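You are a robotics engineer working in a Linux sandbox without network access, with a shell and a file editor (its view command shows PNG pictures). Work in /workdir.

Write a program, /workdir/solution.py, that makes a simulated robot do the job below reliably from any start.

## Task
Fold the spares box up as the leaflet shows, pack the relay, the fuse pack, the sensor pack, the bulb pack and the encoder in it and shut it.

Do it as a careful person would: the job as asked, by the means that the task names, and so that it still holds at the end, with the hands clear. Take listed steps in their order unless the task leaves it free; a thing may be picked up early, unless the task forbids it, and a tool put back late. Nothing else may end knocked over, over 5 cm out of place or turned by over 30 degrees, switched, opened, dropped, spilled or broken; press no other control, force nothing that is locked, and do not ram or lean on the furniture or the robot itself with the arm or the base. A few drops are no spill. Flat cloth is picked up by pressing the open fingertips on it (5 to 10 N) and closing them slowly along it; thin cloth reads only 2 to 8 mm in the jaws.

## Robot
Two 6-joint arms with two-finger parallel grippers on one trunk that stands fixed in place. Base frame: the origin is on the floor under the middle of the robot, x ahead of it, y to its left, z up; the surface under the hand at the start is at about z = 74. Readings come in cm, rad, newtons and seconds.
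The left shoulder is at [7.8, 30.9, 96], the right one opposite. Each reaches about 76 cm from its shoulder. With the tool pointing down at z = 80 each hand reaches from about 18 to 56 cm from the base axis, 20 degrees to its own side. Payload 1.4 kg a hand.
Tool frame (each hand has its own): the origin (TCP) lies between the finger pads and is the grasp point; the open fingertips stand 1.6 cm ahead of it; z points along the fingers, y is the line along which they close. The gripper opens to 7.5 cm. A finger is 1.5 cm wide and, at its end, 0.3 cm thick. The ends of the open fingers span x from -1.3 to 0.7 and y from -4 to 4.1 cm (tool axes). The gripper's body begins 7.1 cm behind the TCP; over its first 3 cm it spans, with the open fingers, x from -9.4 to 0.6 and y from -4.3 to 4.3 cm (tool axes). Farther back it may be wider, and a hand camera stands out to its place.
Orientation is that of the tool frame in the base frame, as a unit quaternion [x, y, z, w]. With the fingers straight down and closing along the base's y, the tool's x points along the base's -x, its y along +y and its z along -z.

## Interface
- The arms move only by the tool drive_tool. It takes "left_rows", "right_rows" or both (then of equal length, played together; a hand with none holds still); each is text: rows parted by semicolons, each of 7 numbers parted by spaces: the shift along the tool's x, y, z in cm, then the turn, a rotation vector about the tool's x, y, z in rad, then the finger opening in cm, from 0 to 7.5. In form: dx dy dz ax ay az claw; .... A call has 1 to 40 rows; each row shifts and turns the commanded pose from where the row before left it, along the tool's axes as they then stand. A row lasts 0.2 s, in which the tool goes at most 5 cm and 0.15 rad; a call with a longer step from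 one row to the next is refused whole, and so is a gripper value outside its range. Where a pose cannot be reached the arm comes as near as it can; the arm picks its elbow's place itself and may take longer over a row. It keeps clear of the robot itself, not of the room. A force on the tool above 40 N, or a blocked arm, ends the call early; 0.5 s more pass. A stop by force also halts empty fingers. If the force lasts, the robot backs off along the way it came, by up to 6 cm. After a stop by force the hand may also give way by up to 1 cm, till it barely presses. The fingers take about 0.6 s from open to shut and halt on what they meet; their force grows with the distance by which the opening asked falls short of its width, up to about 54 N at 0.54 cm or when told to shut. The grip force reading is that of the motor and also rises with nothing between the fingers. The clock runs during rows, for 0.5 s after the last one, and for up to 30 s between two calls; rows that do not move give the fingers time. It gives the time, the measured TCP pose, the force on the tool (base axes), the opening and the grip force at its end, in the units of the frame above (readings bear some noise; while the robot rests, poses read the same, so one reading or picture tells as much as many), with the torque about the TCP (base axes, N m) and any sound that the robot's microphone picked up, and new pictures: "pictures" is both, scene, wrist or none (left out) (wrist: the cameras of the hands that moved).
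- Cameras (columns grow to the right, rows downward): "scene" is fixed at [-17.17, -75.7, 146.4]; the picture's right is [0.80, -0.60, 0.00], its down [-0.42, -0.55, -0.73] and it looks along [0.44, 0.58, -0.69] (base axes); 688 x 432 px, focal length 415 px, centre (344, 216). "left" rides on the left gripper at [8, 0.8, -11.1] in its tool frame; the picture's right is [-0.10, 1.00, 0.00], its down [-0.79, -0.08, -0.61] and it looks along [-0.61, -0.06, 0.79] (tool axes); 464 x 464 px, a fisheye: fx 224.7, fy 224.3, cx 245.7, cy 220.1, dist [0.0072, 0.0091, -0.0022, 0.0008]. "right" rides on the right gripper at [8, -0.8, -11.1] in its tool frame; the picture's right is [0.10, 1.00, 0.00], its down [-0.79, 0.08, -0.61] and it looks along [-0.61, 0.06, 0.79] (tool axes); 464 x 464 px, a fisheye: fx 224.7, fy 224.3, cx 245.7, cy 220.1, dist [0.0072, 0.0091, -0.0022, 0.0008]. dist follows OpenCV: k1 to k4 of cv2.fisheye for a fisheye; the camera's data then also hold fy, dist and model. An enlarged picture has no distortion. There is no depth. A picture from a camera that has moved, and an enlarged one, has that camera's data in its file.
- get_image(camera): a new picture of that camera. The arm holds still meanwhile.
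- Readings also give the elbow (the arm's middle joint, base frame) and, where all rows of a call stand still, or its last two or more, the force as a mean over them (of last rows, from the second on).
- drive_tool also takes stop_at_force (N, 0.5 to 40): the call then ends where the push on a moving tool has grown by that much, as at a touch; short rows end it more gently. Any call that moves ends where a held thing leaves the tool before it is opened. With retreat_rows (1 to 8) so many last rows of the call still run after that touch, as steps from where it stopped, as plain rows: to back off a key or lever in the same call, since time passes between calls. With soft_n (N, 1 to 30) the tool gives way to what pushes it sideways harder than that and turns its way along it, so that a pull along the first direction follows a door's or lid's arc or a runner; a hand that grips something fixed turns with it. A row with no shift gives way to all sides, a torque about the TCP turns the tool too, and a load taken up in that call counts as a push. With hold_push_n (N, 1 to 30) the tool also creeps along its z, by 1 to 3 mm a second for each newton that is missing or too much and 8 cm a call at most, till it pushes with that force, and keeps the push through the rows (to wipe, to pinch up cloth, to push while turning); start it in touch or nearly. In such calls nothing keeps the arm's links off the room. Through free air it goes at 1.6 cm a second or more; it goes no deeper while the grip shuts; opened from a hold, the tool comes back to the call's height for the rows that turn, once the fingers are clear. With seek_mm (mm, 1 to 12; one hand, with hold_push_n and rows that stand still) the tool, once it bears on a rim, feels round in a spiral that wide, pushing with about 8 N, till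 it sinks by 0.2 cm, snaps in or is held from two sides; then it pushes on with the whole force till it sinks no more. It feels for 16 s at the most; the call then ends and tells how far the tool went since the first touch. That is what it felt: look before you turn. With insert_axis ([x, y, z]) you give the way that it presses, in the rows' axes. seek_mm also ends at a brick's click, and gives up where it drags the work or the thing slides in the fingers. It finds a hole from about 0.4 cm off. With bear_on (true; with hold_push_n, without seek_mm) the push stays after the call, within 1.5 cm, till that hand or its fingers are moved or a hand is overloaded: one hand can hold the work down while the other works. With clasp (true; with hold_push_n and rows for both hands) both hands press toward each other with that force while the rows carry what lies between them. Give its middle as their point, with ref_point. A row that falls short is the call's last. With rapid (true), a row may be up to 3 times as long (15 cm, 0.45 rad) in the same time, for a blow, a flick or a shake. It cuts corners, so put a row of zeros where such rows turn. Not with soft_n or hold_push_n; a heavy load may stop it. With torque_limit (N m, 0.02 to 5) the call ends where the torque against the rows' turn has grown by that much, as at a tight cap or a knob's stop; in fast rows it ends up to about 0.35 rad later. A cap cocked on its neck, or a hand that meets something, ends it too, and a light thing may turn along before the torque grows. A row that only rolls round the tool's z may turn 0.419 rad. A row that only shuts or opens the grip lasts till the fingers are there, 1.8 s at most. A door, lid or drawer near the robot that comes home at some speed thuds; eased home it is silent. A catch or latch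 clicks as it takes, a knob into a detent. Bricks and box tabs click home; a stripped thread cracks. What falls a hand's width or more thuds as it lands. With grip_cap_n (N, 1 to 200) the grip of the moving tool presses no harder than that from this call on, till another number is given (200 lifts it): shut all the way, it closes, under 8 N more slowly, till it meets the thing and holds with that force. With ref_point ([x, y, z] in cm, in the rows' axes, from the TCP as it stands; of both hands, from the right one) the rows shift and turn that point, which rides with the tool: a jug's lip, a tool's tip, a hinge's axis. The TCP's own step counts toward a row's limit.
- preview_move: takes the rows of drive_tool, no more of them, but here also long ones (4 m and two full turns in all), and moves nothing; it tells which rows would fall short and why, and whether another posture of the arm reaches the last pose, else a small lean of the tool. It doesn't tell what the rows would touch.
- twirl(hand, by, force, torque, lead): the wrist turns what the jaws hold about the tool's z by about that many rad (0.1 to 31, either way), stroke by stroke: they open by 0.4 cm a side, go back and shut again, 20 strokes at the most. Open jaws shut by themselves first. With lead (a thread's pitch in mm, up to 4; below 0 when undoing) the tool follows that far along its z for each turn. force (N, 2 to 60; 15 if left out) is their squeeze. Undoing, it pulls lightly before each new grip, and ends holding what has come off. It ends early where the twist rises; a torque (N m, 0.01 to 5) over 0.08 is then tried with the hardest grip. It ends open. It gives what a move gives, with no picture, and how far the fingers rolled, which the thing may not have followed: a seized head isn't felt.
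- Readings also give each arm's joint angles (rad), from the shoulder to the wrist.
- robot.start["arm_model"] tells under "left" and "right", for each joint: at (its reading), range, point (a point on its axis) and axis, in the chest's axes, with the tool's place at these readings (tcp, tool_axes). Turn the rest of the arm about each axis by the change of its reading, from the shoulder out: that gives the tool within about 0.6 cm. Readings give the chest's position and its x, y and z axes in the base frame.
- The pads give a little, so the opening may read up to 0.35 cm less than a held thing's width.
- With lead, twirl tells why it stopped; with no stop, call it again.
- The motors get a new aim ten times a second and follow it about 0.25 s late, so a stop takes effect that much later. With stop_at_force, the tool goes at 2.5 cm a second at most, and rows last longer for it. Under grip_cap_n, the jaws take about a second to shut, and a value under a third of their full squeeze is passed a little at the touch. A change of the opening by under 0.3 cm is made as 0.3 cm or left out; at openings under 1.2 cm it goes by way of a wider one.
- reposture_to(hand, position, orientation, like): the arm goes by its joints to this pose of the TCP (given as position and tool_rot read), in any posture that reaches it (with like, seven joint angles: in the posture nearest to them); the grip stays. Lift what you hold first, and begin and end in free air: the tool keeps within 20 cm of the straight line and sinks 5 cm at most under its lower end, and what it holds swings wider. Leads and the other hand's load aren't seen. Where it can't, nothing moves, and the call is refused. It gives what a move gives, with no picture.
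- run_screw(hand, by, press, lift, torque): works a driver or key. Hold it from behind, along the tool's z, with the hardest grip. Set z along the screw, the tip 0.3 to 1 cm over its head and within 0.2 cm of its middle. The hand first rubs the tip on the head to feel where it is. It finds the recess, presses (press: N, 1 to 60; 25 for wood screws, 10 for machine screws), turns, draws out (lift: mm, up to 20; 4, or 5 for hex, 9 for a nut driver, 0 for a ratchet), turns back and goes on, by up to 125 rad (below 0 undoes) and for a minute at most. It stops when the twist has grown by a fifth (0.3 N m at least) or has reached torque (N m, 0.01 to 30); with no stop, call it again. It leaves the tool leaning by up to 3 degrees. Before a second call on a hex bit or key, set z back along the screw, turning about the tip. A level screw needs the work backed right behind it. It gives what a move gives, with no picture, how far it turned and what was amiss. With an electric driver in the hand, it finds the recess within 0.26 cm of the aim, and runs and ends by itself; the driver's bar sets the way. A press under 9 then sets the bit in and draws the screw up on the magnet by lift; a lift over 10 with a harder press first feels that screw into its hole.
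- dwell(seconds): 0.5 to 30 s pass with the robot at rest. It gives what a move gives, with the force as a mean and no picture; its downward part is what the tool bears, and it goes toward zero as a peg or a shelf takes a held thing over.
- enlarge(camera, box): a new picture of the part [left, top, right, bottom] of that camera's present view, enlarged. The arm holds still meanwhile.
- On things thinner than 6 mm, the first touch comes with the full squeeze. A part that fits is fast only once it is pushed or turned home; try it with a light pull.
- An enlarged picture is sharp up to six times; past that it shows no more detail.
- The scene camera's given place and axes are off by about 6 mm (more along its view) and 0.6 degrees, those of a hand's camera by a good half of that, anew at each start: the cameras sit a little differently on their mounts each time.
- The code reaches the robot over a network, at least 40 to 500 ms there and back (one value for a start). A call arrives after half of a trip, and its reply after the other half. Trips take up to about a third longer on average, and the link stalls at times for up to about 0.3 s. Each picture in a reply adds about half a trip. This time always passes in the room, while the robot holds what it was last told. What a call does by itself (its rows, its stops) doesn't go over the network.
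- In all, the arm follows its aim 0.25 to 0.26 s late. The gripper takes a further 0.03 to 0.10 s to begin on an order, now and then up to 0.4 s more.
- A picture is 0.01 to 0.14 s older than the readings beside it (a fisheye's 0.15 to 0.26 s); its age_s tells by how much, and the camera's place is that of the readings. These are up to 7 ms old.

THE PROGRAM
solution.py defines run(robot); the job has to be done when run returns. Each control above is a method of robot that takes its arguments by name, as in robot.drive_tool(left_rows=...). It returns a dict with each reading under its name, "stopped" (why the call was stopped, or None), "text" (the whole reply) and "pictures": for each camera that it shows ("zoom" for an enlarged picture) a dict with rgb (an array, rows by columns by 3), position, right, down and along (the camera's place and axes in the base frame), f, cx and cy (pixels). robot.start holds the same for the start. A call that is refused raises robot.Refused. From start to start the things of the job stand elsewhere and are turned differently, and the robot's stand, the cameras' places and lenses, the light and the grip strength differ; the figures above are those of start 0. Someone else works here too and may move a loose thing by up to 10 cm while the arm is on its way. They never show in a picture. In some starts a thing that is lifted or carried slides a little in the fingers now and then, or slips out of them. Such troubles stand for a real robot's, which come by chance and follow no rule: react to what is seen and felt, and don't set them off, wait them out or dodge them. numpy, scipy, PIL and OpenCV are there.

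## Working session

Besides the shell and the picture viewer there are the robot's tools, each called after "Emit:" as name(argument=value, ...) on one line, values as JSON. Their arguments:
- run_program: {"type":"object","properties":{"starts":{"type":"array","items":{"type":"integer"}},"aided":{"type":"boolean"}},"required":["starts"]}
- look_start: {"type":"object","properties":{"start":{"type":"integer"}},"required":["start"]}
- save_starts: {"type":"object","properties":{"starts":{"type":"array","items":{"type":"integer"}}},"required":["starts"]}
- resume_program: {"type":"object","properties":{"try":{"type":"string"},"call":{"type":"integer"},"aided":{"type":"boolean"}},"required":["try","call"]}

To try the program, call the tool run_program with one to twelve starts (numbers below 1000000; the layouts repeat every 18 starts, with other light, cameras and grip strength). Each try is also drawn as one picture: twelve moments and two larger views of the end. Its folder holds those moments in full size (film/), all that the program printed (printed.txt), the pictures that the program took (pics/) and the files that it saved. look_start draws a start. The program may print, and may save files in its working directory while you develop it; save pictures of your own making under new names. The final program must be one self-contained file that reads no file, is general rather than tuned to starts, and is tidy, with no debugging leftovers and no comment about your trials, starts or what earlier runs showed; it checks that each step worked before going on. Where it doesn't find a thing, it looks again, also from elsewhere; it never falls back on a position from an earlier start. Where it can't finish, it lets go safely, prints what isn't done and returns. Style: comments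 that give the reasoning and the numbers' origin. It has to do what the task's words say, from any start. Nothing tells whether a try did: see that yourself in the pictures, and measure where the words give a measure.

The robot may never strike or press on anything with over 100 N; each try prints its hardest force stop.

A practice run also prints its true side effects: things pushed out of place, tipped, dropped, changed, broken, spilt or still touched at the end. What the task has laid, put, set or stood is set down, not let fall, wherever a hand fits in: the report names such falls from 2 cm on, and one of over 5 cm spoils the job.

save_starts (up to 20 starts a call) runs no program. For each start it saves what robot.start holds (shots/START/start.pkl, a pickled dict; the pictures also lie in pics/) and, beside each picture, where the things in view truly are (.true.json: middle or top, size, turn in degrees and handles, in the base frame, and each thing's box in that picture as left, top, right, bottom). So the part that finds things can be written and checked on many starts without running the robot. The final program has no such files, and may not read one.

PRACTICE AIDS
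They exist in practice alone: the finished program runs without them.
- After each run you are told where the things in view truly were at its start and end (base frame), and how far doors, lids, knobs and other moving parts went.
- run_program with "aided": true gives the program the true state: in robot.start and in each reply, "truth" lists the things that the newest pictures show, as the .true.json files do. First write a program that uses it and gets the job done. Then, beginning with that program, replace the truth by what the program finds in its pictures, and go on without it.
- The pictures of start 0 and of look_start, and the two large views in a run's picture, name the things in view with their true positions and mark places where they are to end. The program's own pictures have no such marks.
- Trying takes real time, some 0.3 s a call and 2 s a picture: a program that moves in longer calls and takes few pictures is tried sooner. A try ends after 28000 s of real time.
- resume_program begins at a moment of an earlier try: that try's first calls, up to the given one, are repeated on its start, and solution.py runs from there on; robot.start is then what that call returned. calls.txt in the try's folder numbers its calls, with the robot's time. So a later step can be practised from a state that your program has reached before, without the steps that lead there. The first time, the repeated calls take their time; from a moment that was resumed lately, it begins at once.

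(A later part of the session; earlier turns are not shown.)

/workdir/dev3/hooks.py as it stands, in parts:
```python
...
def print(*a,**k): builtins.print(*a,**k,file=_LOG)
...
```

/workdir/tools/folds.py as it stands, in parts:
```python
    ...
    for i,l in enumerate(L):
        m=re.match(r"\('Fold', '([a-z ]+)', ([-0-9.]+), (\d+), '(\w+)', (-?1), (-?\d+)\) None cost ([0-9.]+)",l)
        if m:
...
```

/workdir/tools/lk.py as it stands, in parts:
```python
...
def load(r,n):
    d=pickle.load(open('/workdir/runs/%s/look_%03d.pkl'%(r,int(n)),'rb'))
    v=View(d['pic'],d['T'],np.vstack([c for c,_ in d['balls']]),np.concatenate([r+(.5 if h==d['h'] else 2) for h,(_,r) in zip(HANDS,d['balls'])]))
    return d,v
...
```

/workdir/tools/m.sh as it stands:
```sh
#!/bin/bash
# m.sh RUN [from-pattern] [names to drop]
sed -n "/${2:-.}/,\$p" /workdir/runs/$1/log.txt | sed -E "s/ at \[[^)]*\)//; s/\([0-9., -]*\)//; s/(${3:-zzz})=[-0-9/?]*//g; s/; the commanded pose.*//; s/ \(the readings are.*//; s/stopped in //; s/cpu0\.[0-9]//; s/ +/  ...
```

```bash
cd /workdir/tools; python - <<'E'
import pickle,numpy as np
R=pickle.load(open('/tmp/t12.pkl','rb'))
for r,n,k,res in R:
    x=max(res,key=lambda x:x[1]+20*(x[2]-3*x[3]))
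    if x[0]>10 and 'lid' not in k: print(r[4:],n,k,[int(v) for v in x],end='; ')
E
cd ..; D='Lbe|Rbe|Lfe|Rfe|top|inner|front|Rside|Lside'; for s in 10 7 9; do echo; echo "=== $s"; tools/m.sh 049_start$s "===== folding the lid" $D | sed -n '1,/CK/p' | grep -E "^\(|look|FAILED|bent|edge|plan|draw" | awk '/look/{l=$0; if(b){print b, "=>", substr(l,index(l,"] ")+2); b=""}; next} /^\(/{w=$0; next} /edge/{e="edge"; next} /bent/{b=w" "e" tilt "$(NF-8)" "; e=""; next} {print}' | sed -E "s/[lr] ok d \[[^]]*\] [-0-9.]*//; s/None cost//; s/'//g; s/ +/ /g" | cut -c1-150; done
```

```text
start10 269 ['left front ear', 'left side'] [10, 35451, 153, 5, 1]; start11 079 ['right side'] [41, 58544, 130, 10, 0]; start11 096 ['right side'] [42, 57947, 130, 13, 0]; start11 580 ['front', 'top,inner'] [18, 37040, 99, 29, 1]; start12 447 ['front', 'top,inner'] [26, 41017, 245, 37, 1]; start12 483 ['front', 'top,inner'] [29, 45424, 213, 51, 1]; start12 490 ['front', 'top,inner'] [29, 36201, 228, 38, 1]; start4 444 ['left wing'] [33, 47896, 65, 27, 1]; start6 407 ['front', 'top,inner'] [176, -9745, 0, 117, 1]; start6 414 ['right side', 'left side', 'front', 'top,inner'] [12, -11568, 0, 240, 1]; start7 411 ['right wing'] [33, 49206, 204, 76, 0]; 
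=== 10
 plan: here None there 2.3 (Fold, flap, -5, 49, right, -1, 0)
draw (Hold, left side, right, 3, -1, 0, 0.0, 2.2) [ 33.5 -15. ] 166
(Fold, flap, -5, 49, right, -1, 0) 1.3 edge tilt 45.1 => flap=25/23 cpu1.1
(Fold, flap, -5, 49, right, -1, 0) 1.1 edge tilt 23.7 => flap=48/46 cpu1.5
(Fold, flap, -5, 42, right, -1, 0) 0.9 tilt 35.5 => flap=87/86 cpu1.4
 plan: here 4.7 there 3.3 (Fold, right wing, -3.0, 28, right, -1, 0)
draw (Hold, right side, right, -3, 1, 0, 0.0, 2.2) [ 36.5 -12.5] -173
(Fold, right wing, -3.0, 28, right, -1, 0) 2.7 edge tilt tilt => flap=86/85 Rwing=-2/0 cpu1.4
 FAILED the right wing does not stay up
(Fold, right wing, -1.5, 35, right, -1, 0) 3.3 edge tilt 32.4 => flap=86/85 Rwing=-1/0 cpu1.3
 FAILED the right wing does not stay up
(Fold, right wing, 0.0, 42, right, -1, 0) 4.3 edge tilt tilt => flap=86/69 Rwing=2/5 cpu1.2
 FAILED the right wing does not stay up
 plan: here 5.2 there 4.0 (Fold, left wing, -1.5, 49, right, -1, 0)
draw (Hold, right side, right, 0, 1, 0, 0.0, 2.2) [44. -7.5] 145
(Fold, left wing, -3.0, 49, right, -1, 0) 2.4 edge tilt 45.4 => flap=85/69 Rwing=4/5 Lwing=27/27 cpu1.6
(Fold, left wing, 1.5, 42, right, -1, -15) 2.0 tilt 34.7 => flap=82/69 Rwing=4/5 Lwing=83/83 cpu1.2
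(Fold, left wing, 0.0, 42, right, -1, -15) 2.1 tilt tilt => flap=76/69 Rwing=4/5 Lwing=91/90 cpu1.7
 plan: here None there 4.5 (Fold, right wing, 3.0, 28, right, 1, 0)
draw (Hold, right side, right, 3, 1, 0, 0.0, 2.2) [48.5 -7.5] 152
(Fold, right wing, 1.5, 35, right, 1, 0) 3.9 edge tilt 34.2 => flap=71/69 Rwing=33/30 Lwing=92/90 cpu1.5
(Fold, flap, 5, 42, right, -1, 0) 2.2 tilt 24.4 => flap=87/86 Rwing=31/30 Lwing=93/90 cpu1.6
(Fold, right wing, 1.5, 35, right, 1, 0) 3.5 tilt 29.1 => flap=89/86 Rwing=81/80 Lwing=93/90 cpu1.5
(Fold, right wing, -3.0, 42, right, 1, -15) 3.2 tilt 22.7 => flap=91/86 Rwing=86/84 Lwing=92/90 cpu1.0
(Fold, right wing, -3.0, 42, right, 1, -15) 3.2 tilt 20.7 => flap=91/86 Rwing=89/88 Lwing=92/90 cpu1.5

=== 7
(Fold, flap, 5, 49, right, -1, 0) 1.2 edge tilt 49.1 => flap=41/40 cpu1.1
(Fold, flap, 5, 42, right, -1, 0) 0.8 tilt tilt => flap=86/84 cpu1.5
(Fold, left wing, 1.5, 35, right, 1, 0) 4.1 edge tilt tilt => flap=86/72 Lwing=5/14 cpu1.6
(Fold, left wing, 1.5, 35, right, 1, 0) 3.8 edge tilt 32.4 => flap=86/67 Lwing=41/38 cpu1.6
(Fold, right wing, 1.5, 28, right, -1, 0) 2.8 edge tilt tilt => flap=85/68 Rwing=1/1 Lwing=40/38 cpu1.1
 FAILED the right wing does not stay up
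(Fold, left wing, 0.0, 28, right, 1, 15) 3.9 tilt tilt => flap=85/67 Rwing=2/1 Lwing=82/82 cpu1.1
(Fold, left wing, 1.5, 42, right, 1, 0) 3.1 tilt tilt => flap=84/67 Rwing=2/1 Lwing=91/90 cpu1.2
 plan: here 6.8 there 4.1 (Fold, right wing, -3.0, 35, right, 1, 0)
draw (Hold, right side, right, -3, 1, 0, 0.0, 2.2) [ 36.5 -15. ] -173
(Fold, right wing, -3.0, 35, right, 1, 0) 3.3 edge tilt tilt => flap=83/68 Rwing=30/29 Lwing=92/90 cpu1.2
 FAILED the right wing does not stay up
(Fold, right wing, 3.0, 42, right, 1, 15) 3.8 edge tilt tilt => flap=74/68 Rwing=56/54 Lwing=93/90 cpu1.7
(Fold, right wing, 3.0, 42, right, 1, 15) 3.3 tilt 29.2 => flap=72/68 Rwing=87/86 Lwing=92/90 cpu1.3
(Fold, flap, 5, 42, right, -1, 0) 1.5 tilt tilt => flap=86/84 Rwing=86/86 Lwing=93/90 cpu1.7
(Fold, right wing, 3.0, 28, right, -1, 15) 3.7 tilt 22.4 => flap=86/84 Rwing=89/89 Lwing=93/90 cpu1.6

=== 9
(Fold, flap, 0, 49, right, -1, 0) 1.7 edge tilt tilt => flap=33/32 cpu1.5
(Fold, flap, 0, 42, right, -1, 0) 1.1 tilt 36.5 => flap=82/82 cpu1.3
(Fold, left wing, -1.5, 42, right, -1, -15) 2.0 edge tilt tilt => flap=82/82 Lwing=82/81 cpu1.3
(Fold, left wing, -1.5, 42, right, -1, -15) 1.9 tilt tilt => flap=82/82 Lwing=91/90 cpu1.2
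 plan: here None there 3.0 (Fold, right wing, -3.0, 28, right, 1, 0)
draw (Hold, right side, right, 3, 1, 0, 0.0, 2.2) [38. -5.] 180
 plan: here None there 2.6 (Fold, right wing, -3.0, 28, right, 1, 0)
draw (Hold, right side, right, 3, 1, 0, 0.0, 2.2) [38. -5.] -180
 plan: here None there 2.6 (Fold, right wing, -3.0, 28, right, 1, 0)
draw (Hold, right side, right, 3, 1, 0, 0.0, 2.2) [38. -5.] 180
 FAILED the hands cant get to the box
 plan: here None there 2.9 (Fold, right wing, -3.0, 28, right, 1, 0)
draw (Hold, right side, left, -3, -1, 0, 0.0, 2.2) [38. -5.] -180
(Fold, right wing, 1.5, 35, right, -1, 0) 2.7 edge tilt tilt => flap=81/65 Rwing=33/30 Lwing=91/90 cpu1.4
(Fold, right wing, 0.0, 28, right, -1, 0) 1.9 tilt 23.4 => flap=81/65 Rwing=68/67 Lwing=90/90 cpu1.7
(Fold, right wing, -1.5, 28, right, -1, 0) 2.0 tilt 22.3 => flap=80/65 Rwing=88/87 Lwing=90/90 cpu1.6
(Fold, flap, 5, 42, right, -1, 0) 1.1 tilt 26.6 => flap=82/82 Rwing=86/87 Lwing=91/90 cpu1.2
```

```bash
cd /workdir; grep -A2 "^draw.*\[38\. -5\.\]" runs/049_start9/log.txt | grep -E "look|draw" | cut -c1-125; echo; for s in 0 1 2 4 5 7 8 9 10 11 12; do awk '/^draw/{g=$0; sub(/.*\) /,"",g); n=0; last=""; next} /look/{if(g){last=$0}; next} {if(g && last){sub(/.* at /,"",last); sub(/true.*/,"",last); printf "%s->%s|", g, last; g=""}}' runs/049_start$s/log.txt; done | tr '|' '\n' | python -c "
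import sys,re,numpy as np
D=[]
for l in sys.stdin:
    v=[float(x) for x in re.findall(r'-?\d+\.?\d*',l.replace('->',' '))]
    if len(v)==6: D.append([v[3]-v[0],v[4]-v[1],(v[5]-v[2]+180)%360-180])
D=np.array(D);print(len(D));print(np.percentile(np.hypot(D[:,0],D[:,1]),[50,75,90,100]),np.percentile(abs(D[:,2]),[50,75,90,100]))"; tools/m.sh 049_start12 'look.483' 'Lbe|Rbe|Lfe|Rfe' | grep -v "goal\|squeeze" | head -24 | cut -c1-150
```

```text
draw ('Hold', 'right side', 'right', 3, 1, 0, 0.0, 2.2) [38. -5.] 166
  look[269 641s] r ok d [ 0.08 -0.01  0.03] -0.1 at [34.9 -5.1] -165 true (35.6, -4.8, 74.1, -164.0, 0) Rside=84/83 Rfe=87/84
  look[278 652s] r ok d [ 0.15 -0.16 -0.02] 0.2 at [37.8 -5. ] 166 true (38.5, -4.6, 74.1, 167.0, 0) Rside=84/83 Rfe=87/84 Rb
draw ('Hold', 'right side', 'right', 3, 1, 0, 0.0, 2.2) [38. -5.] 180
  look[442 1038s] r ok d [ 0.15  0.05 -0.06] 0.1 at [36.5 -4. ] 164 true (37.2, -3.7, 74.2, 165.0, 0) front=90/89 top=90/86 i
  look[452 1050s] r ok d [0.15 0.42 0.03] 0.1 at [37.8 -5.6] -180 true (38.5, -5.2, 74.2, -179.0, 0) front=90/89 top=90/86 in
draw ('Hold', 'right side', 'right', 3, 1, 0, 0.0, 2.2) [38. -5.] -180
  look[462 1069s] r ok d [0.06 0.05 0.01] -0.2 at [37.8 -5.1] 180 true (38.4, -4.6, 74.1, -179.0, 0) front=90/89 top=90/86 in
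draw ('Hold', 'right side', 'right', 3, 1, 0, 0.0, 2.2) [38. -5.] 180
  look[471 1088s] r ok d [ 0.12 -0.31 -0.  ] 0.1 at [37.7 -4.8] -180 true (38.5, -4.3, 74.2, -179.0, 0) front=91/89 top=90/86
draw ('Hold', 'right side', 'left', -3, -1, 0, 0.0, 2.2) [38. -5.] -180
  look[477 1112s] l ok d [ 0.02  0.09 -0.04] -0.0 at [37.8 -4.8] -180 true (38.5, -4.3, 74.2, -179.0, 0) front=91/89 top=90/8
  look[488 1125s] l ok d [-0.2   0.24 -0.02] -0.3 at [38.2 -5.3] 180 true (39.0, -4.7, 74.1, -179.0, 0) front=91/89 top=90/86

72
[0.28284271 0.42103632 0.63245553 0.9       ] [0. 1. 1. 2.]
 look[483 1223s] l ok d [-0.06 0.04 0.01] 0.0 front=20/8 top=40/94 inner=27/3 Rside=84/84 Lside=84/83 cpu1.6
('Roll', -2, -34, 'left', 1, -15) ('Hold', 'right side', 'right', 3, 1, -36, 18.0, 2.2) cost 6.3
('Roll', -2, -34, 'left', 1, -15) ('Hold', 'right side', 'right', 3, 1, -36, 18.0, 2.2) cost 6.3
 look[487 1239s] r ok d [ 0.31 -0.47 -0.16] 0.5 front=20/8 top=40/94 inner=27/3 Rside=86/84 Lside=85/83? 
 FAILED the box or an item has been moved
 look[490 1249s] r ok d [-0.01 -0.13 0.08] -0.3 front=37/8 top=42/94 inner=31/3 Rside=85/84 Lside=85/83 cpu2.4
 plan: here 7.6 there 5.5 ('Roll', -2, -50, 'left', -1, 15)
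draw ('Hold', 'left side', 'right', 3, 1, 0, 0.0, 2.2) [ 38. -12.5] -145
 look[492 1262s] r ok d [-0.41 0.37 -0.07] -0.3 front=37/8 top=42/94 inner=31/3 Rside=87/84? Lside=85/83 
 look[501 1276s] r ok d [ 0.08 -0. -0.04] -0.0 front=37/8 top=42/94 inner=31/3 Rside=87/84? Lside=87/86 
('Roll', -2, -50, 'left', -1, 15) ('Hold', 'right side', 'right', 3, -1, 0, 18.0, 2.2) cost 4.1
('Roll', -2, -50, 'left', -1, 15) ('Hold', 'right side', 'right', 3, -1, 0, 18.0, 2.2) cost 4.1
 look[504 1287s] r ok d [0.58 0.11 0.09] 1.0 front=37/8 top=42/94 inner=31/3 Rside=88/84 Lside=86/86? 
 look[510 1297s] l ok d [ 0.73 -1.8 0.03] -0.2 front=33/8 top=40/94 inner=30/3 Rside=88/91 Lside=86/86? 
 [511] left hand out of reach, approached as far as the arm can: row 2 (row 2: the arm would meet the robot's body; short by 2.4 cm and 0.017 rad)
 FAILED the left hand did not get to the work (out of reach)
 [514] left hand out of reach, approached as far as the arm can: row 2 (row 2: the arm would meet the robot's body; short by 1.5 cm and 0.0 rad)
 look[521 1318s] r ok d [-0.26 1.76 -0.1 ] 0.2 front=13/8 top=78/94 inner=19/3 Rside=87/84 Lside=85/86 cpu2.0
 FAILED the hands can't get to the box
 look[523 1333s] r ok d [-0.01 0.14 -0. ] -0.3 front=8/8 top=63/94 inner=44/3 Rside=87/84 Lside=86/86 cpu2.7
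 FAILED the hands can't get to the box
 proceed(job,k);print('ALL DONE');builtins.print('ALL DONE',job.hands.clicks)
 step
 self.until(lambda: self.box["front"] >= 80 and (hands.clicks >= 2 or len(presses) > 5), once, review, 8)
```

```bash
cd /workdir && wc -l src/*.py && cat src/h_ways.py
```

```text
   109 src/a_geom.py
   120 src/b_arm.py
   111 src/c_box.py
   241 src/d_see.py
   130 src/e_room.py
   243 src/f_hands.py
    78 src/g_survey.py
   265 src/h_ways.py
   205 src/i_plan.py
   695 src/j_job.py
    14 src/k_main.py
  2211 total


# ---------------------------------------------------------------------------------------------------- ways to work
SIDES = ["right side", "left side"]
FRONT = ["front", "top", "inner", "right tab", "left tab"]
ROLLED = FRONT + ["right front ear", "left front ear"]
END = TIP - .3 * X                     # the middle of the shut fingers' end, which is 1.5 by 0.6 cm


class Way:
    """One way to do a step: the hand, and its key poses and openings in the frame of the box or item. The hand has to
    keep off the box but for the panels in `ignores`. It bears with `force`, or with `least` if it can't do more, on
    the points in `stands`, which need the table under them."""
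    cost, force, least, stands, ignores = 0.0, 0.0, 0.0, np.zeros((1, 3)), []
    sweeps = []                        # angles that the creases pass, at which the box must not meet the hand that holds it
    shared = None                      # how many of the key poses that hand stays for, if not for all


def combinations(kind, *fixed, **choices):
    """A way for each combination of the choices, which also serves as its key."""
    ways = []
    for values in itertools.product(*choices.values()):
        ways.append(kind(*fixed, **dict(zip(choices, values))))
        ways[-1].key = (kind.__name__, *values)
    return ways


def bearing(deg):
    """Unit vectors in a crease's frame, at these angles up from the flat panel."""
    return np.stack([cos(deg), 0 * cos(deg), sin(deg)], -1)


def strip(wall, top, up, bend, out):
    """The point `out` cm along the panel beyond a wall and its top, with the wall at `up` and the rest bent by `bend`."""
    return wall * bearing(up) + top * bearing(up + bend / 2) + out * bearing(up + bend)


class Astride(Way):
    """A hand astride a crease, `station` cm from its middle, closing across it. `sign` says which way round the hand
    is, and `lean` how far it leans along the crease. The crease's frame has x out along the flat panel and z up."""
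    CHOICES = dict(hand=HANDS, sign=[1, -1], lean=[-30, -15, 0, 15, 30])

    def __init__(self, name, hand, station, sign, lean):
        self.name, self.hand, self.sign, self.lean, self.cost = name, hand, sign, lean, abs(lean) / 30
        k = NAMES.index(name)
        out, along = np.cross(Z, AXIS[k]), station + 22 * ("wing" in name)
        self.frame = pose(np.column_stack([out, np.cross(Z, out), Z]), PIVOT[k] + abs(AXIS[k]) * along)

    def finger(self, opening, side):
        """The tip of the outer (1) or inner (-1) finger, in the tool frame."""
        return TIP + np.asarray(side * self.sign * opening / 2)[..., None] * Y

    def at(self, tilt, opening, x, z, side=-1):
        """The pose with that finger's tip at (x, z) of the crease's frame. A positive tilt raises the outer finger."""
        R = turn(Y, -np.asarray(tilt, float)) @ turn(X, self.lean) @ frame(-Z, self.sign * Y)
        place = np.asarray(x)[..., None] * X + (np.asarray(z)[..., None] + .5 * abs(sin(self.lean))) * Z
        return self.frame @ placed(R, place, self.finger(np.asarray(opening, float), side))


class Fold(Astride):
    """One finger pins the card inside the crease, the other works the flap from outside, up to a tilt of `tilt`.
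    The two creases of the front wall's top bend as one."""
    force, least = 26.0, 20.0          # with less, the flap levers the pinned panel off the table
    GAP = .6                           # between the outer pad and the flap's edge, for the hand to come down
    HOOKS = 27                         # the angle from which the flap's edge slides up a closing pad (friction 0.5)

    def __init__(self, box, name, hand, station, sign, lean, tilt):
        super().__init__(name, hand, station, sign, lean)
        self.creases, outer = ("top,inner", "inner") if name == "top" else (name, name)
        x = np.arange(3, 6, .02)
        self.length = x[_inside(NAMES.index(outer), apply(self.frame, x[:, None] * X)) > 0].max()
        self.angle, self.tilt = box[self.creases], tilt
        self.inset = min(5.6, OPEN - self.GAP - self.length * max(cos(self.angle), 0))
        self.cost += (49 - tilt) / 15 if self.angle < self.HOOKS else abs(42 - tilt) / 15
        # To reach the edge of a flat flap, the outer finger goes down on the table. The pad begins 0.5 cm from the
        # finger's corner on the side of the tool's -x, so a lean to that side lifts the pad off the edge.
        self.level = -3.5 * (self.angle < 10)
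        self.cost += (self.angle < 10) * (2.5 if sign * lean > 0 else .5 * bool(lean))
        # The last pose is for a look at the flap's inner face: from straight above, a standing flap is seen edge-on.
        self.openings, over = np.array([OPEN, OPEN, 6, 3, OPEN, OPEN]), max(self.length * sin(self.angle), 2) + 2.5
        self.poses = self.at([-2, -2, tilt / 2, tilt, tilt, tilt / 2], self.openings, -self.inset, [over, .15, .15, .15, .15, 7])
        self.stands = apply(self.frame, [[-self.inset, 0, 0], [0, 0, 0]])
        self.ignores = list(itertools.compress(NAMES, CARRIES[NAMES.index(name)]))


class Hold(Astride):
    """A grip on both faces of a standing wall, `height` cm up: to draw the box over the table, or to hold it down
    with that wall upright."""

    def __init__(self, name, hand, station, sign, lean, force=0.0, height=2.2):
        super().__init__(name, hand, station, sign, lean)
        self.openings, self.force, self.least = np.array([5, 5, 0]), force, .6 * force
        self.poses = self.at(0, 0, np.array([.8, .8, 0]) if name != "front" else -.34, np.array([6.5, height, height]))
        self.leant = self.at(-3, 0, .1, height + .2)
        self.ignores, self.stands = ROLLED if name == "front" else [name], apply(self.frame, [[-1, 0, 0]]) * (force > 0)


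class Press(Way):
    """Shut fingers that press on a spot by the lowest corner of their end, to pin the box while the other hand works.
    They lean out from the arm's foot and to one side, and are rolled from the middle of the wrist's range."""
    CHOICES = dict(hand=HANDS, lean=[-15, 0, 15, 30, 42], side=[-32, -16, 0, 16, 32], roll=[-90, -45, 0, 45, 90])

    def __init__(self, arms, base, force, spot, hand, lean, side, roll):
        self.hand, self.force, self.least, self.stands, self.openings = hand, force, .6 * force, np.array([spot]), np.zeros(2)
        self.ignores = ROLLED if spot[2] > 1 else []
        self.out = base[:3, :3].T @ unit((apply(base, spot) - arms[hand].foot) * [1, 1, 0])
        R = turn(self.out, side) @ turn(np.cross(self.out, Z), lean) @ frame(-Z, -self.out) @ turn(Z, roll)
        self.point = END - np.clip(8 * R[2], -1, 1) * [.75, .3, 0]
        self.poses = placed(R, self.stands + [[0, 0, 6], [0, 0, 0]], self.point)
        # The nearer to the box's middle, the less the box tends to turn about the fingers.
        self.cost = norm(self.stands[0]) / 8 + np.hypot(lean, side) / 40


class Seat(Way):
    """Shut fingers press on the top of the rolled wall, with the 1.5 cm of their ends across it."""
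    force, least, ignores = 24.0, 18.0, ROLLED

    def __init__(self, hand, station, sign, lean):
        self.hand, self.stands, self.openings, self.cost = hand, np.array([[station, -7.7, 4.95]]), np.zeros(2), abs(lean) / 20
        self.poses = placed(turn(Y, lean) @ frame(-Z, sign * Y), self.stands + [[0, 0, 5], [0, 0, 0]], END)


class Poke(Way):
    """Shut fingers push an ear round while the other hand holds the box. They lean back so that only their tips
    touch it, low down: a push at its top would tip the side wall in and jam the ear on the card under it, or later
    bend the wall out. `facing` is the angle from the push to the tool's x at first; the hand follows a share of the turn.
    Where room is short it starts with only a `part` of its lean, since the first degrees take little force."""
    CHOICES = dict(hand=HANDS, facing=range(-150, 181, 30), share=[1, .66, .33, 0], part=[1, .35])
    RADIUS, HEIGHT = 4.3, 1.7

    def __init__(self, box, name, hand, facing, share, part):
        self.name, self.hand, self.ignores = name, hand, [name]
        side = PARENT[NAMES.index(name)]
        mirror = np.r_[np.sign(OUTLINE[NAMES.index(name)].mean(0)), 1]
        way = lambda deg: (cos(deg)[:, None] * Y - sin(deg)[:, None] * X) * mirror
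        self.angles = e = np.arange(-27, 142, 3.0)
        ahead, off = way(e + 90), facing + (share - 1) * e
        # Over their last 3.2 cm the fingers widen by 1.3 cm on their backs and by 1.9 cm on the side of the tool's -x.
        lean = 5 + atan(np.hypot(1.3 * sin(off), 1.9 * np.minimum(cos(off), 0)), 3.2)
        R = turn(np.cross(ahead, Z), lean * np.interp(e, [0, 33], [part, 1])) @ frame(-Z, way(e + 90 + off))
        clear = CARD / 2 + np.hypot(.75 * cos(off), .3 * sin(off))
        tips = [9.65, 7.82, self.HEIGHT] * mirror + self.RADIUS * way(e) - clear[:, None] * ahead
        # On a side wall that leans out, the ear rises as it turns in; tips that got under it would lever the wall down.
        leaning = about(PIVOT[side], AXIS[side], np.clip(box.angles[side], 72, 90) - 92)
        self.path, self.ahead = placed(R, apply(leaning, tips), END), rotate(leaning, ahead)
        self.claws, self.points = 0 * e, np.tile(END, (len(e), 1))
        self.pushes = np.interp(e, [-8, 15, 141], [0, 1, 2.5])[:, None] * self.ahead
        keys = self.path[np.searchsorted(e, [-27, 0, 30, 63, 100, 141])]
        self.poses = np.concatenate([raised(keys[:1], 6), keys, raised(keys[3:4], 6)])
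        self.openings, self.cost = np.zeros(len(self.poses)), lean.mean() / 25 + 1.5 * (1 - part)


class Roll(Astride):
    """A fingertip gets under the raised edge of the front strip, pushes it up till the wall stands, and bends the inner
    wall over and down. The other finger then meets it from outside the front wall."""
    WALL, TOP, INNER, OVERLAP = 4.79, .68, 4.67, 1.47
    ignores, sweeps = FRONT, [{"front": 90, "top": half, "inner": half} for half in (15, 30, 45, 60)]

    def __init__(self, box, hand, station, sign, lean, tilt):
        super().__init__("front", hand, station, sign, lean)
        first, rise = np.clip(box["top,inner"], 0, 150), np.arange(np.clip(box["front"] - 6, 0, 84), 90, 3)
        self.angles = bend = np.r_[first + 0 * rise, np.linspace(first, 180, int((180 - first) / 3) + 1)]
        up, self.bent = np.r_[rise, np.full(len(bend) - len(rise), 90)], len(rise)
        # The edge rides on the finger's back, which is 22 degrees steeper than the finger, till the strip is steeper still.
        edge, back = strip(self.WALL, self.TOP, up, bend, self.INNER), 112 + tilt
        tips = edge - self.OVERLAP * bearing(np.maximum(up + bend, back)) + .3 * bearing(np.maximum(up + np.minimum(bend, 120), back) - 90)
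        tips[:, 2] = np.maximum(tips[:, 2], .35)
        tilts = np.maximum(np.interp(bend, [0, 60, 90, 160], [tilt, max(tilt, -42), -30, 0]) + up - 90, tilt)
        # The outer fingertip stays 1 cm below the front wall's top. Once the push on the strip is downward, it has to
        # hold that wall against the ears, or the strip would come to lie on them.
        claws = np.maximum((np.where(up < 90, .15, np.interp(bend, [55, 90], [1, .15])) - (tips * bearing(up - 90)).sum(1)) / np.maximum(sin(up - tilts), .3),
                           ((tips * bearing(up)).sum(1) - 3.8) / np.maximum(-cos(up - tilts), .1))
        self.claws = np.clip(claws, 0, np.where(bend > 90, OPEN, np.clip((tips[:, 2] - 2.5) / sin(-tilt), 0, OPEN)))
        self.path, self.points = self.at(tilts, self.claws, tips[:, 0], tips[:, 2]), self.finger(self.claws, -1)
        self.ahead = rotate(self.frame, bearing(up + bend + 90))
        # While the edge rides on the finger, friction lifts it, and that needs a push along the strip.
        rising = (np.interp(up + bend, [first, first + 9], [-.5, 1.5])[:, None] * bearing(up + bend + 90) -
                  np.interp(up + bend, [back, back + 25], [4, 0])[:, None] * bearing(up + bend / 2) +
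                  np.interp(first, [45, 90], [0, 3.5]) * bearing(up + 90))
        self.touch = 3 * (edge[0, 2] < 2.6)                # under a low edge, the finger slides along the table
        inward, down = (np.interp(bend, [0, 15, 45, 90, 135, 180], f) for f in ([1.5, 3.5, 2.5, 3, 2.5, 1.5], [0, 0, 1, 5, 6, 4]))
        self.pushes = rotate(self.frame, np.where(up[:, None] < 90, rising, -np.c_[inward, 0 * bend, down]))
        start = tips[0] + 1.5 * bearing(max(up[0] + first, 90) - 90)
        claw, now = min(self.claws[0] + 2.5 * (first > 60), OPEN), strip(self.WALL, self.TOP, box["front"], first, self.INNER)
        entry = self.at(tilts[0], claw, max(now[0] + 2, start[0]), np.array([max(now[2], start[2], 3) + 3, start[2]]))
        keys = np.r_[0, self.bent // 2, np.linspace(self.bent, len(bend) - 1, 5).astype(int)]
        self.poses = np.concatenate([entry, self.path[keys], self.at([10], 0, -.34, 1.8)])
        self.openings, self.cost = np.r_[claw, claw, self.claws[keys], 0], self.cost + (50 + tilt) / 20


class Raise(Hold):
    """A grip on the lid's flap or one of its wings, which swings the lid and the back wall up as one piece."""
    ANGLE = 56

    def __init__(self, box, name, hand, station, sign, lean):
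        super().__init__(name, hand, station, sign, lean)
        swing = lambda deg: about(PIVOT[NAMES.index("back")], X, deg)
        self.angles = np.arange(self.ANGLE, min(box["back"], 40), -1.5)[::-1]
        self.path, self.claws, self.points = swing(self.angles) @ self.poses[2], 0 * self.angles, np.tile(TIP, (len(self.angles), 1))
        # A slight pull along the lid keeps its own crease straight.
        self.ahead, self.pushes = rotate(swing(self.angles), Z), rotate(swing(self.angles), [0, 2, 3])
        self.rest = swing(.6 * (self.ANGLE - 14)) @ self.poses[2]
        self.poses = np.concatenate([inv(box.base) @ box.panels()[NAMES.index("lid")] @ self.poses, self.path[[len(self.path) // 2, -1]]])
        self.openings = np.r_[self.openings, 0, 0]


class Shut(Astride):
    """The outer finger gets under the raised lid, pushes it up and bends it over the box. From ALONE degrees on, its
    push holds the box down by itself. The flap, whose crease can't be set beyond 90 degrees, would land on the front
    wall at LANDS degrees, so from NEAR on the inner finger stands before it, ready to tuck it in."""
    WALL, LID, LEVER, ALONE, NEAR, LANDS = 4.84, 15.32, 10.5, 51, 69, 77
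    ignores, shared, touch, sweeps = NAMES, 7, 0, [{"back": 90, "lid": lid} for lid in (20, 32, 44, ALONE + 3)]

    def __init__(self, box, hand, station, sign, lean, tilt):
        super().__init__("back", hand, station, sign, lean)
        alone = box["back,lid"] > 90 + self.ALONE - 4      # a lid that has stayed this far down is met from above
        first, rise = np.clip(box["lid"], 0, (self.NEAR if alone else self.ALONE) - 3), np.arange(np.clip(box["back"], 0, 84) - 3, 90, 3)
        self.angles = bend = np.r_[first + 0 * rise, np.arange(90, first, -1.5)[::-1]]
        up, self.bent = np.r_[rise, np.full(len(bend) - len(rise), 90)], len(rise)
        edge, slope = strip(self.WALL, 0, up, bend, self.LID), up + bend
        # The lid's edge rides on the finger's pad till the lid is the steeper of the two.
        inset = np.interp(slope, [50, 90], [2.2, self.LID - self.LEVER])
        self.tips = edge - inset[:, None] * bearing(np.maximum(slope, 90 + tilt)) + .2 * bearing(slope - 90)
        tilts = np.interp(slope - 90, [0, 35, 50, 75, 84], [tilt, max(tilt, -34), -20, -5, -10])
        self.claws = np.full(len(bend), OPEN)
        self.path, self.points = self.at(tilts, OPEN, self.tips[:, 0], self.tips[:, 2], 1), self.finger(self.claws, 1)
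        self.ahead = rotate(self.frame, bearing(slope + 90))
        self.pushes = 2 * self.ahead
        last = [self.tuck(self.NEAR, OPEN), self.tuck(self.LANDS + 3, 4), self.path[-1]]
        if alone:
            self.shared, self.poses = 0, np.array([raised(self.path[0], 8), self.path[0], *last])
        else:
            entry = raised(self.path[:1], -.5) @ pose(p=[[0, 0, -9], [0, 0, -2]])
            self.poses = np.array([*entry, *self.path[np.r_[0, self.bent // 2, self.bent, np.searchsorted(bend, [33, self.ALONE])]], *last])
        self.openings = np.r_[np.full(len(self.poses) - 2, OPEN), 4, OPEN]
        self.cost += (50 + tilt) / 20

    def tuck(self, lid, opening):
        """The outer finger on the lid at this angle, and the hand tilted so that the inner one just clears the front wall."""
        x, _, z = self.tips[np.searchsorted(self.angles, lid)]
        return self.at(min(lid - 60, 14), opening, x, z, 1)


class Carry(Way):
    """A grip on an item, across its width or its length, with `spare` cm more opening than it needs. The hand leans
    only about the line along which it closes, so that both fingertips stay equally low, 0.45 cm over the table."""
    stands = NOTHING

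    def __init__(self, item, hand, lengthwise, lean, spare):
        self.hand, self.width, self.cost = hand, item.size[1 - lengthwise], abs(lean) / 30 + lengthwise + (3 - spare) / 2
        heights = .45 + .75 * abs(sin(lean)) + .8 * cos(lean) + np.array([7.5, 3, 0])
        self.poses = placed(turn(Z, 90 * lengthwise) @ turn(Y, lean) @ frame(-Z, X), np.outer(heights, Z), END - .8 * Z)
        self.openings = np.full(3, min(self.width + spare, OPEN))


class Rake(Press):
    """Shut fingers press on an item that no grip can get at, and slide it by `shift`."""
    CHOICES = dict(hand=HANDS, lean=[-20, 0, 20, 45, 54, 62], side=range(-48, 49, 16), roll=range(-90, 91, 45))

    def __init__(self, arms, item, shift, **slant):
        super().__init__(arms, item.T, 6.0, (0, 0, item.size[2]), **slant)
        self.shift, self.ignores = shift, []
        # The hand comes in from the side that the item is to go to, where there is room.
        self.poses, self.openings = pose(p=np.outer([.5, 0, 1, 1], shift)) @ self.poses[[0, 1, 1, 0]], np.zeros(4)
        self.stands = np.array([1.4 * self.shift])
```

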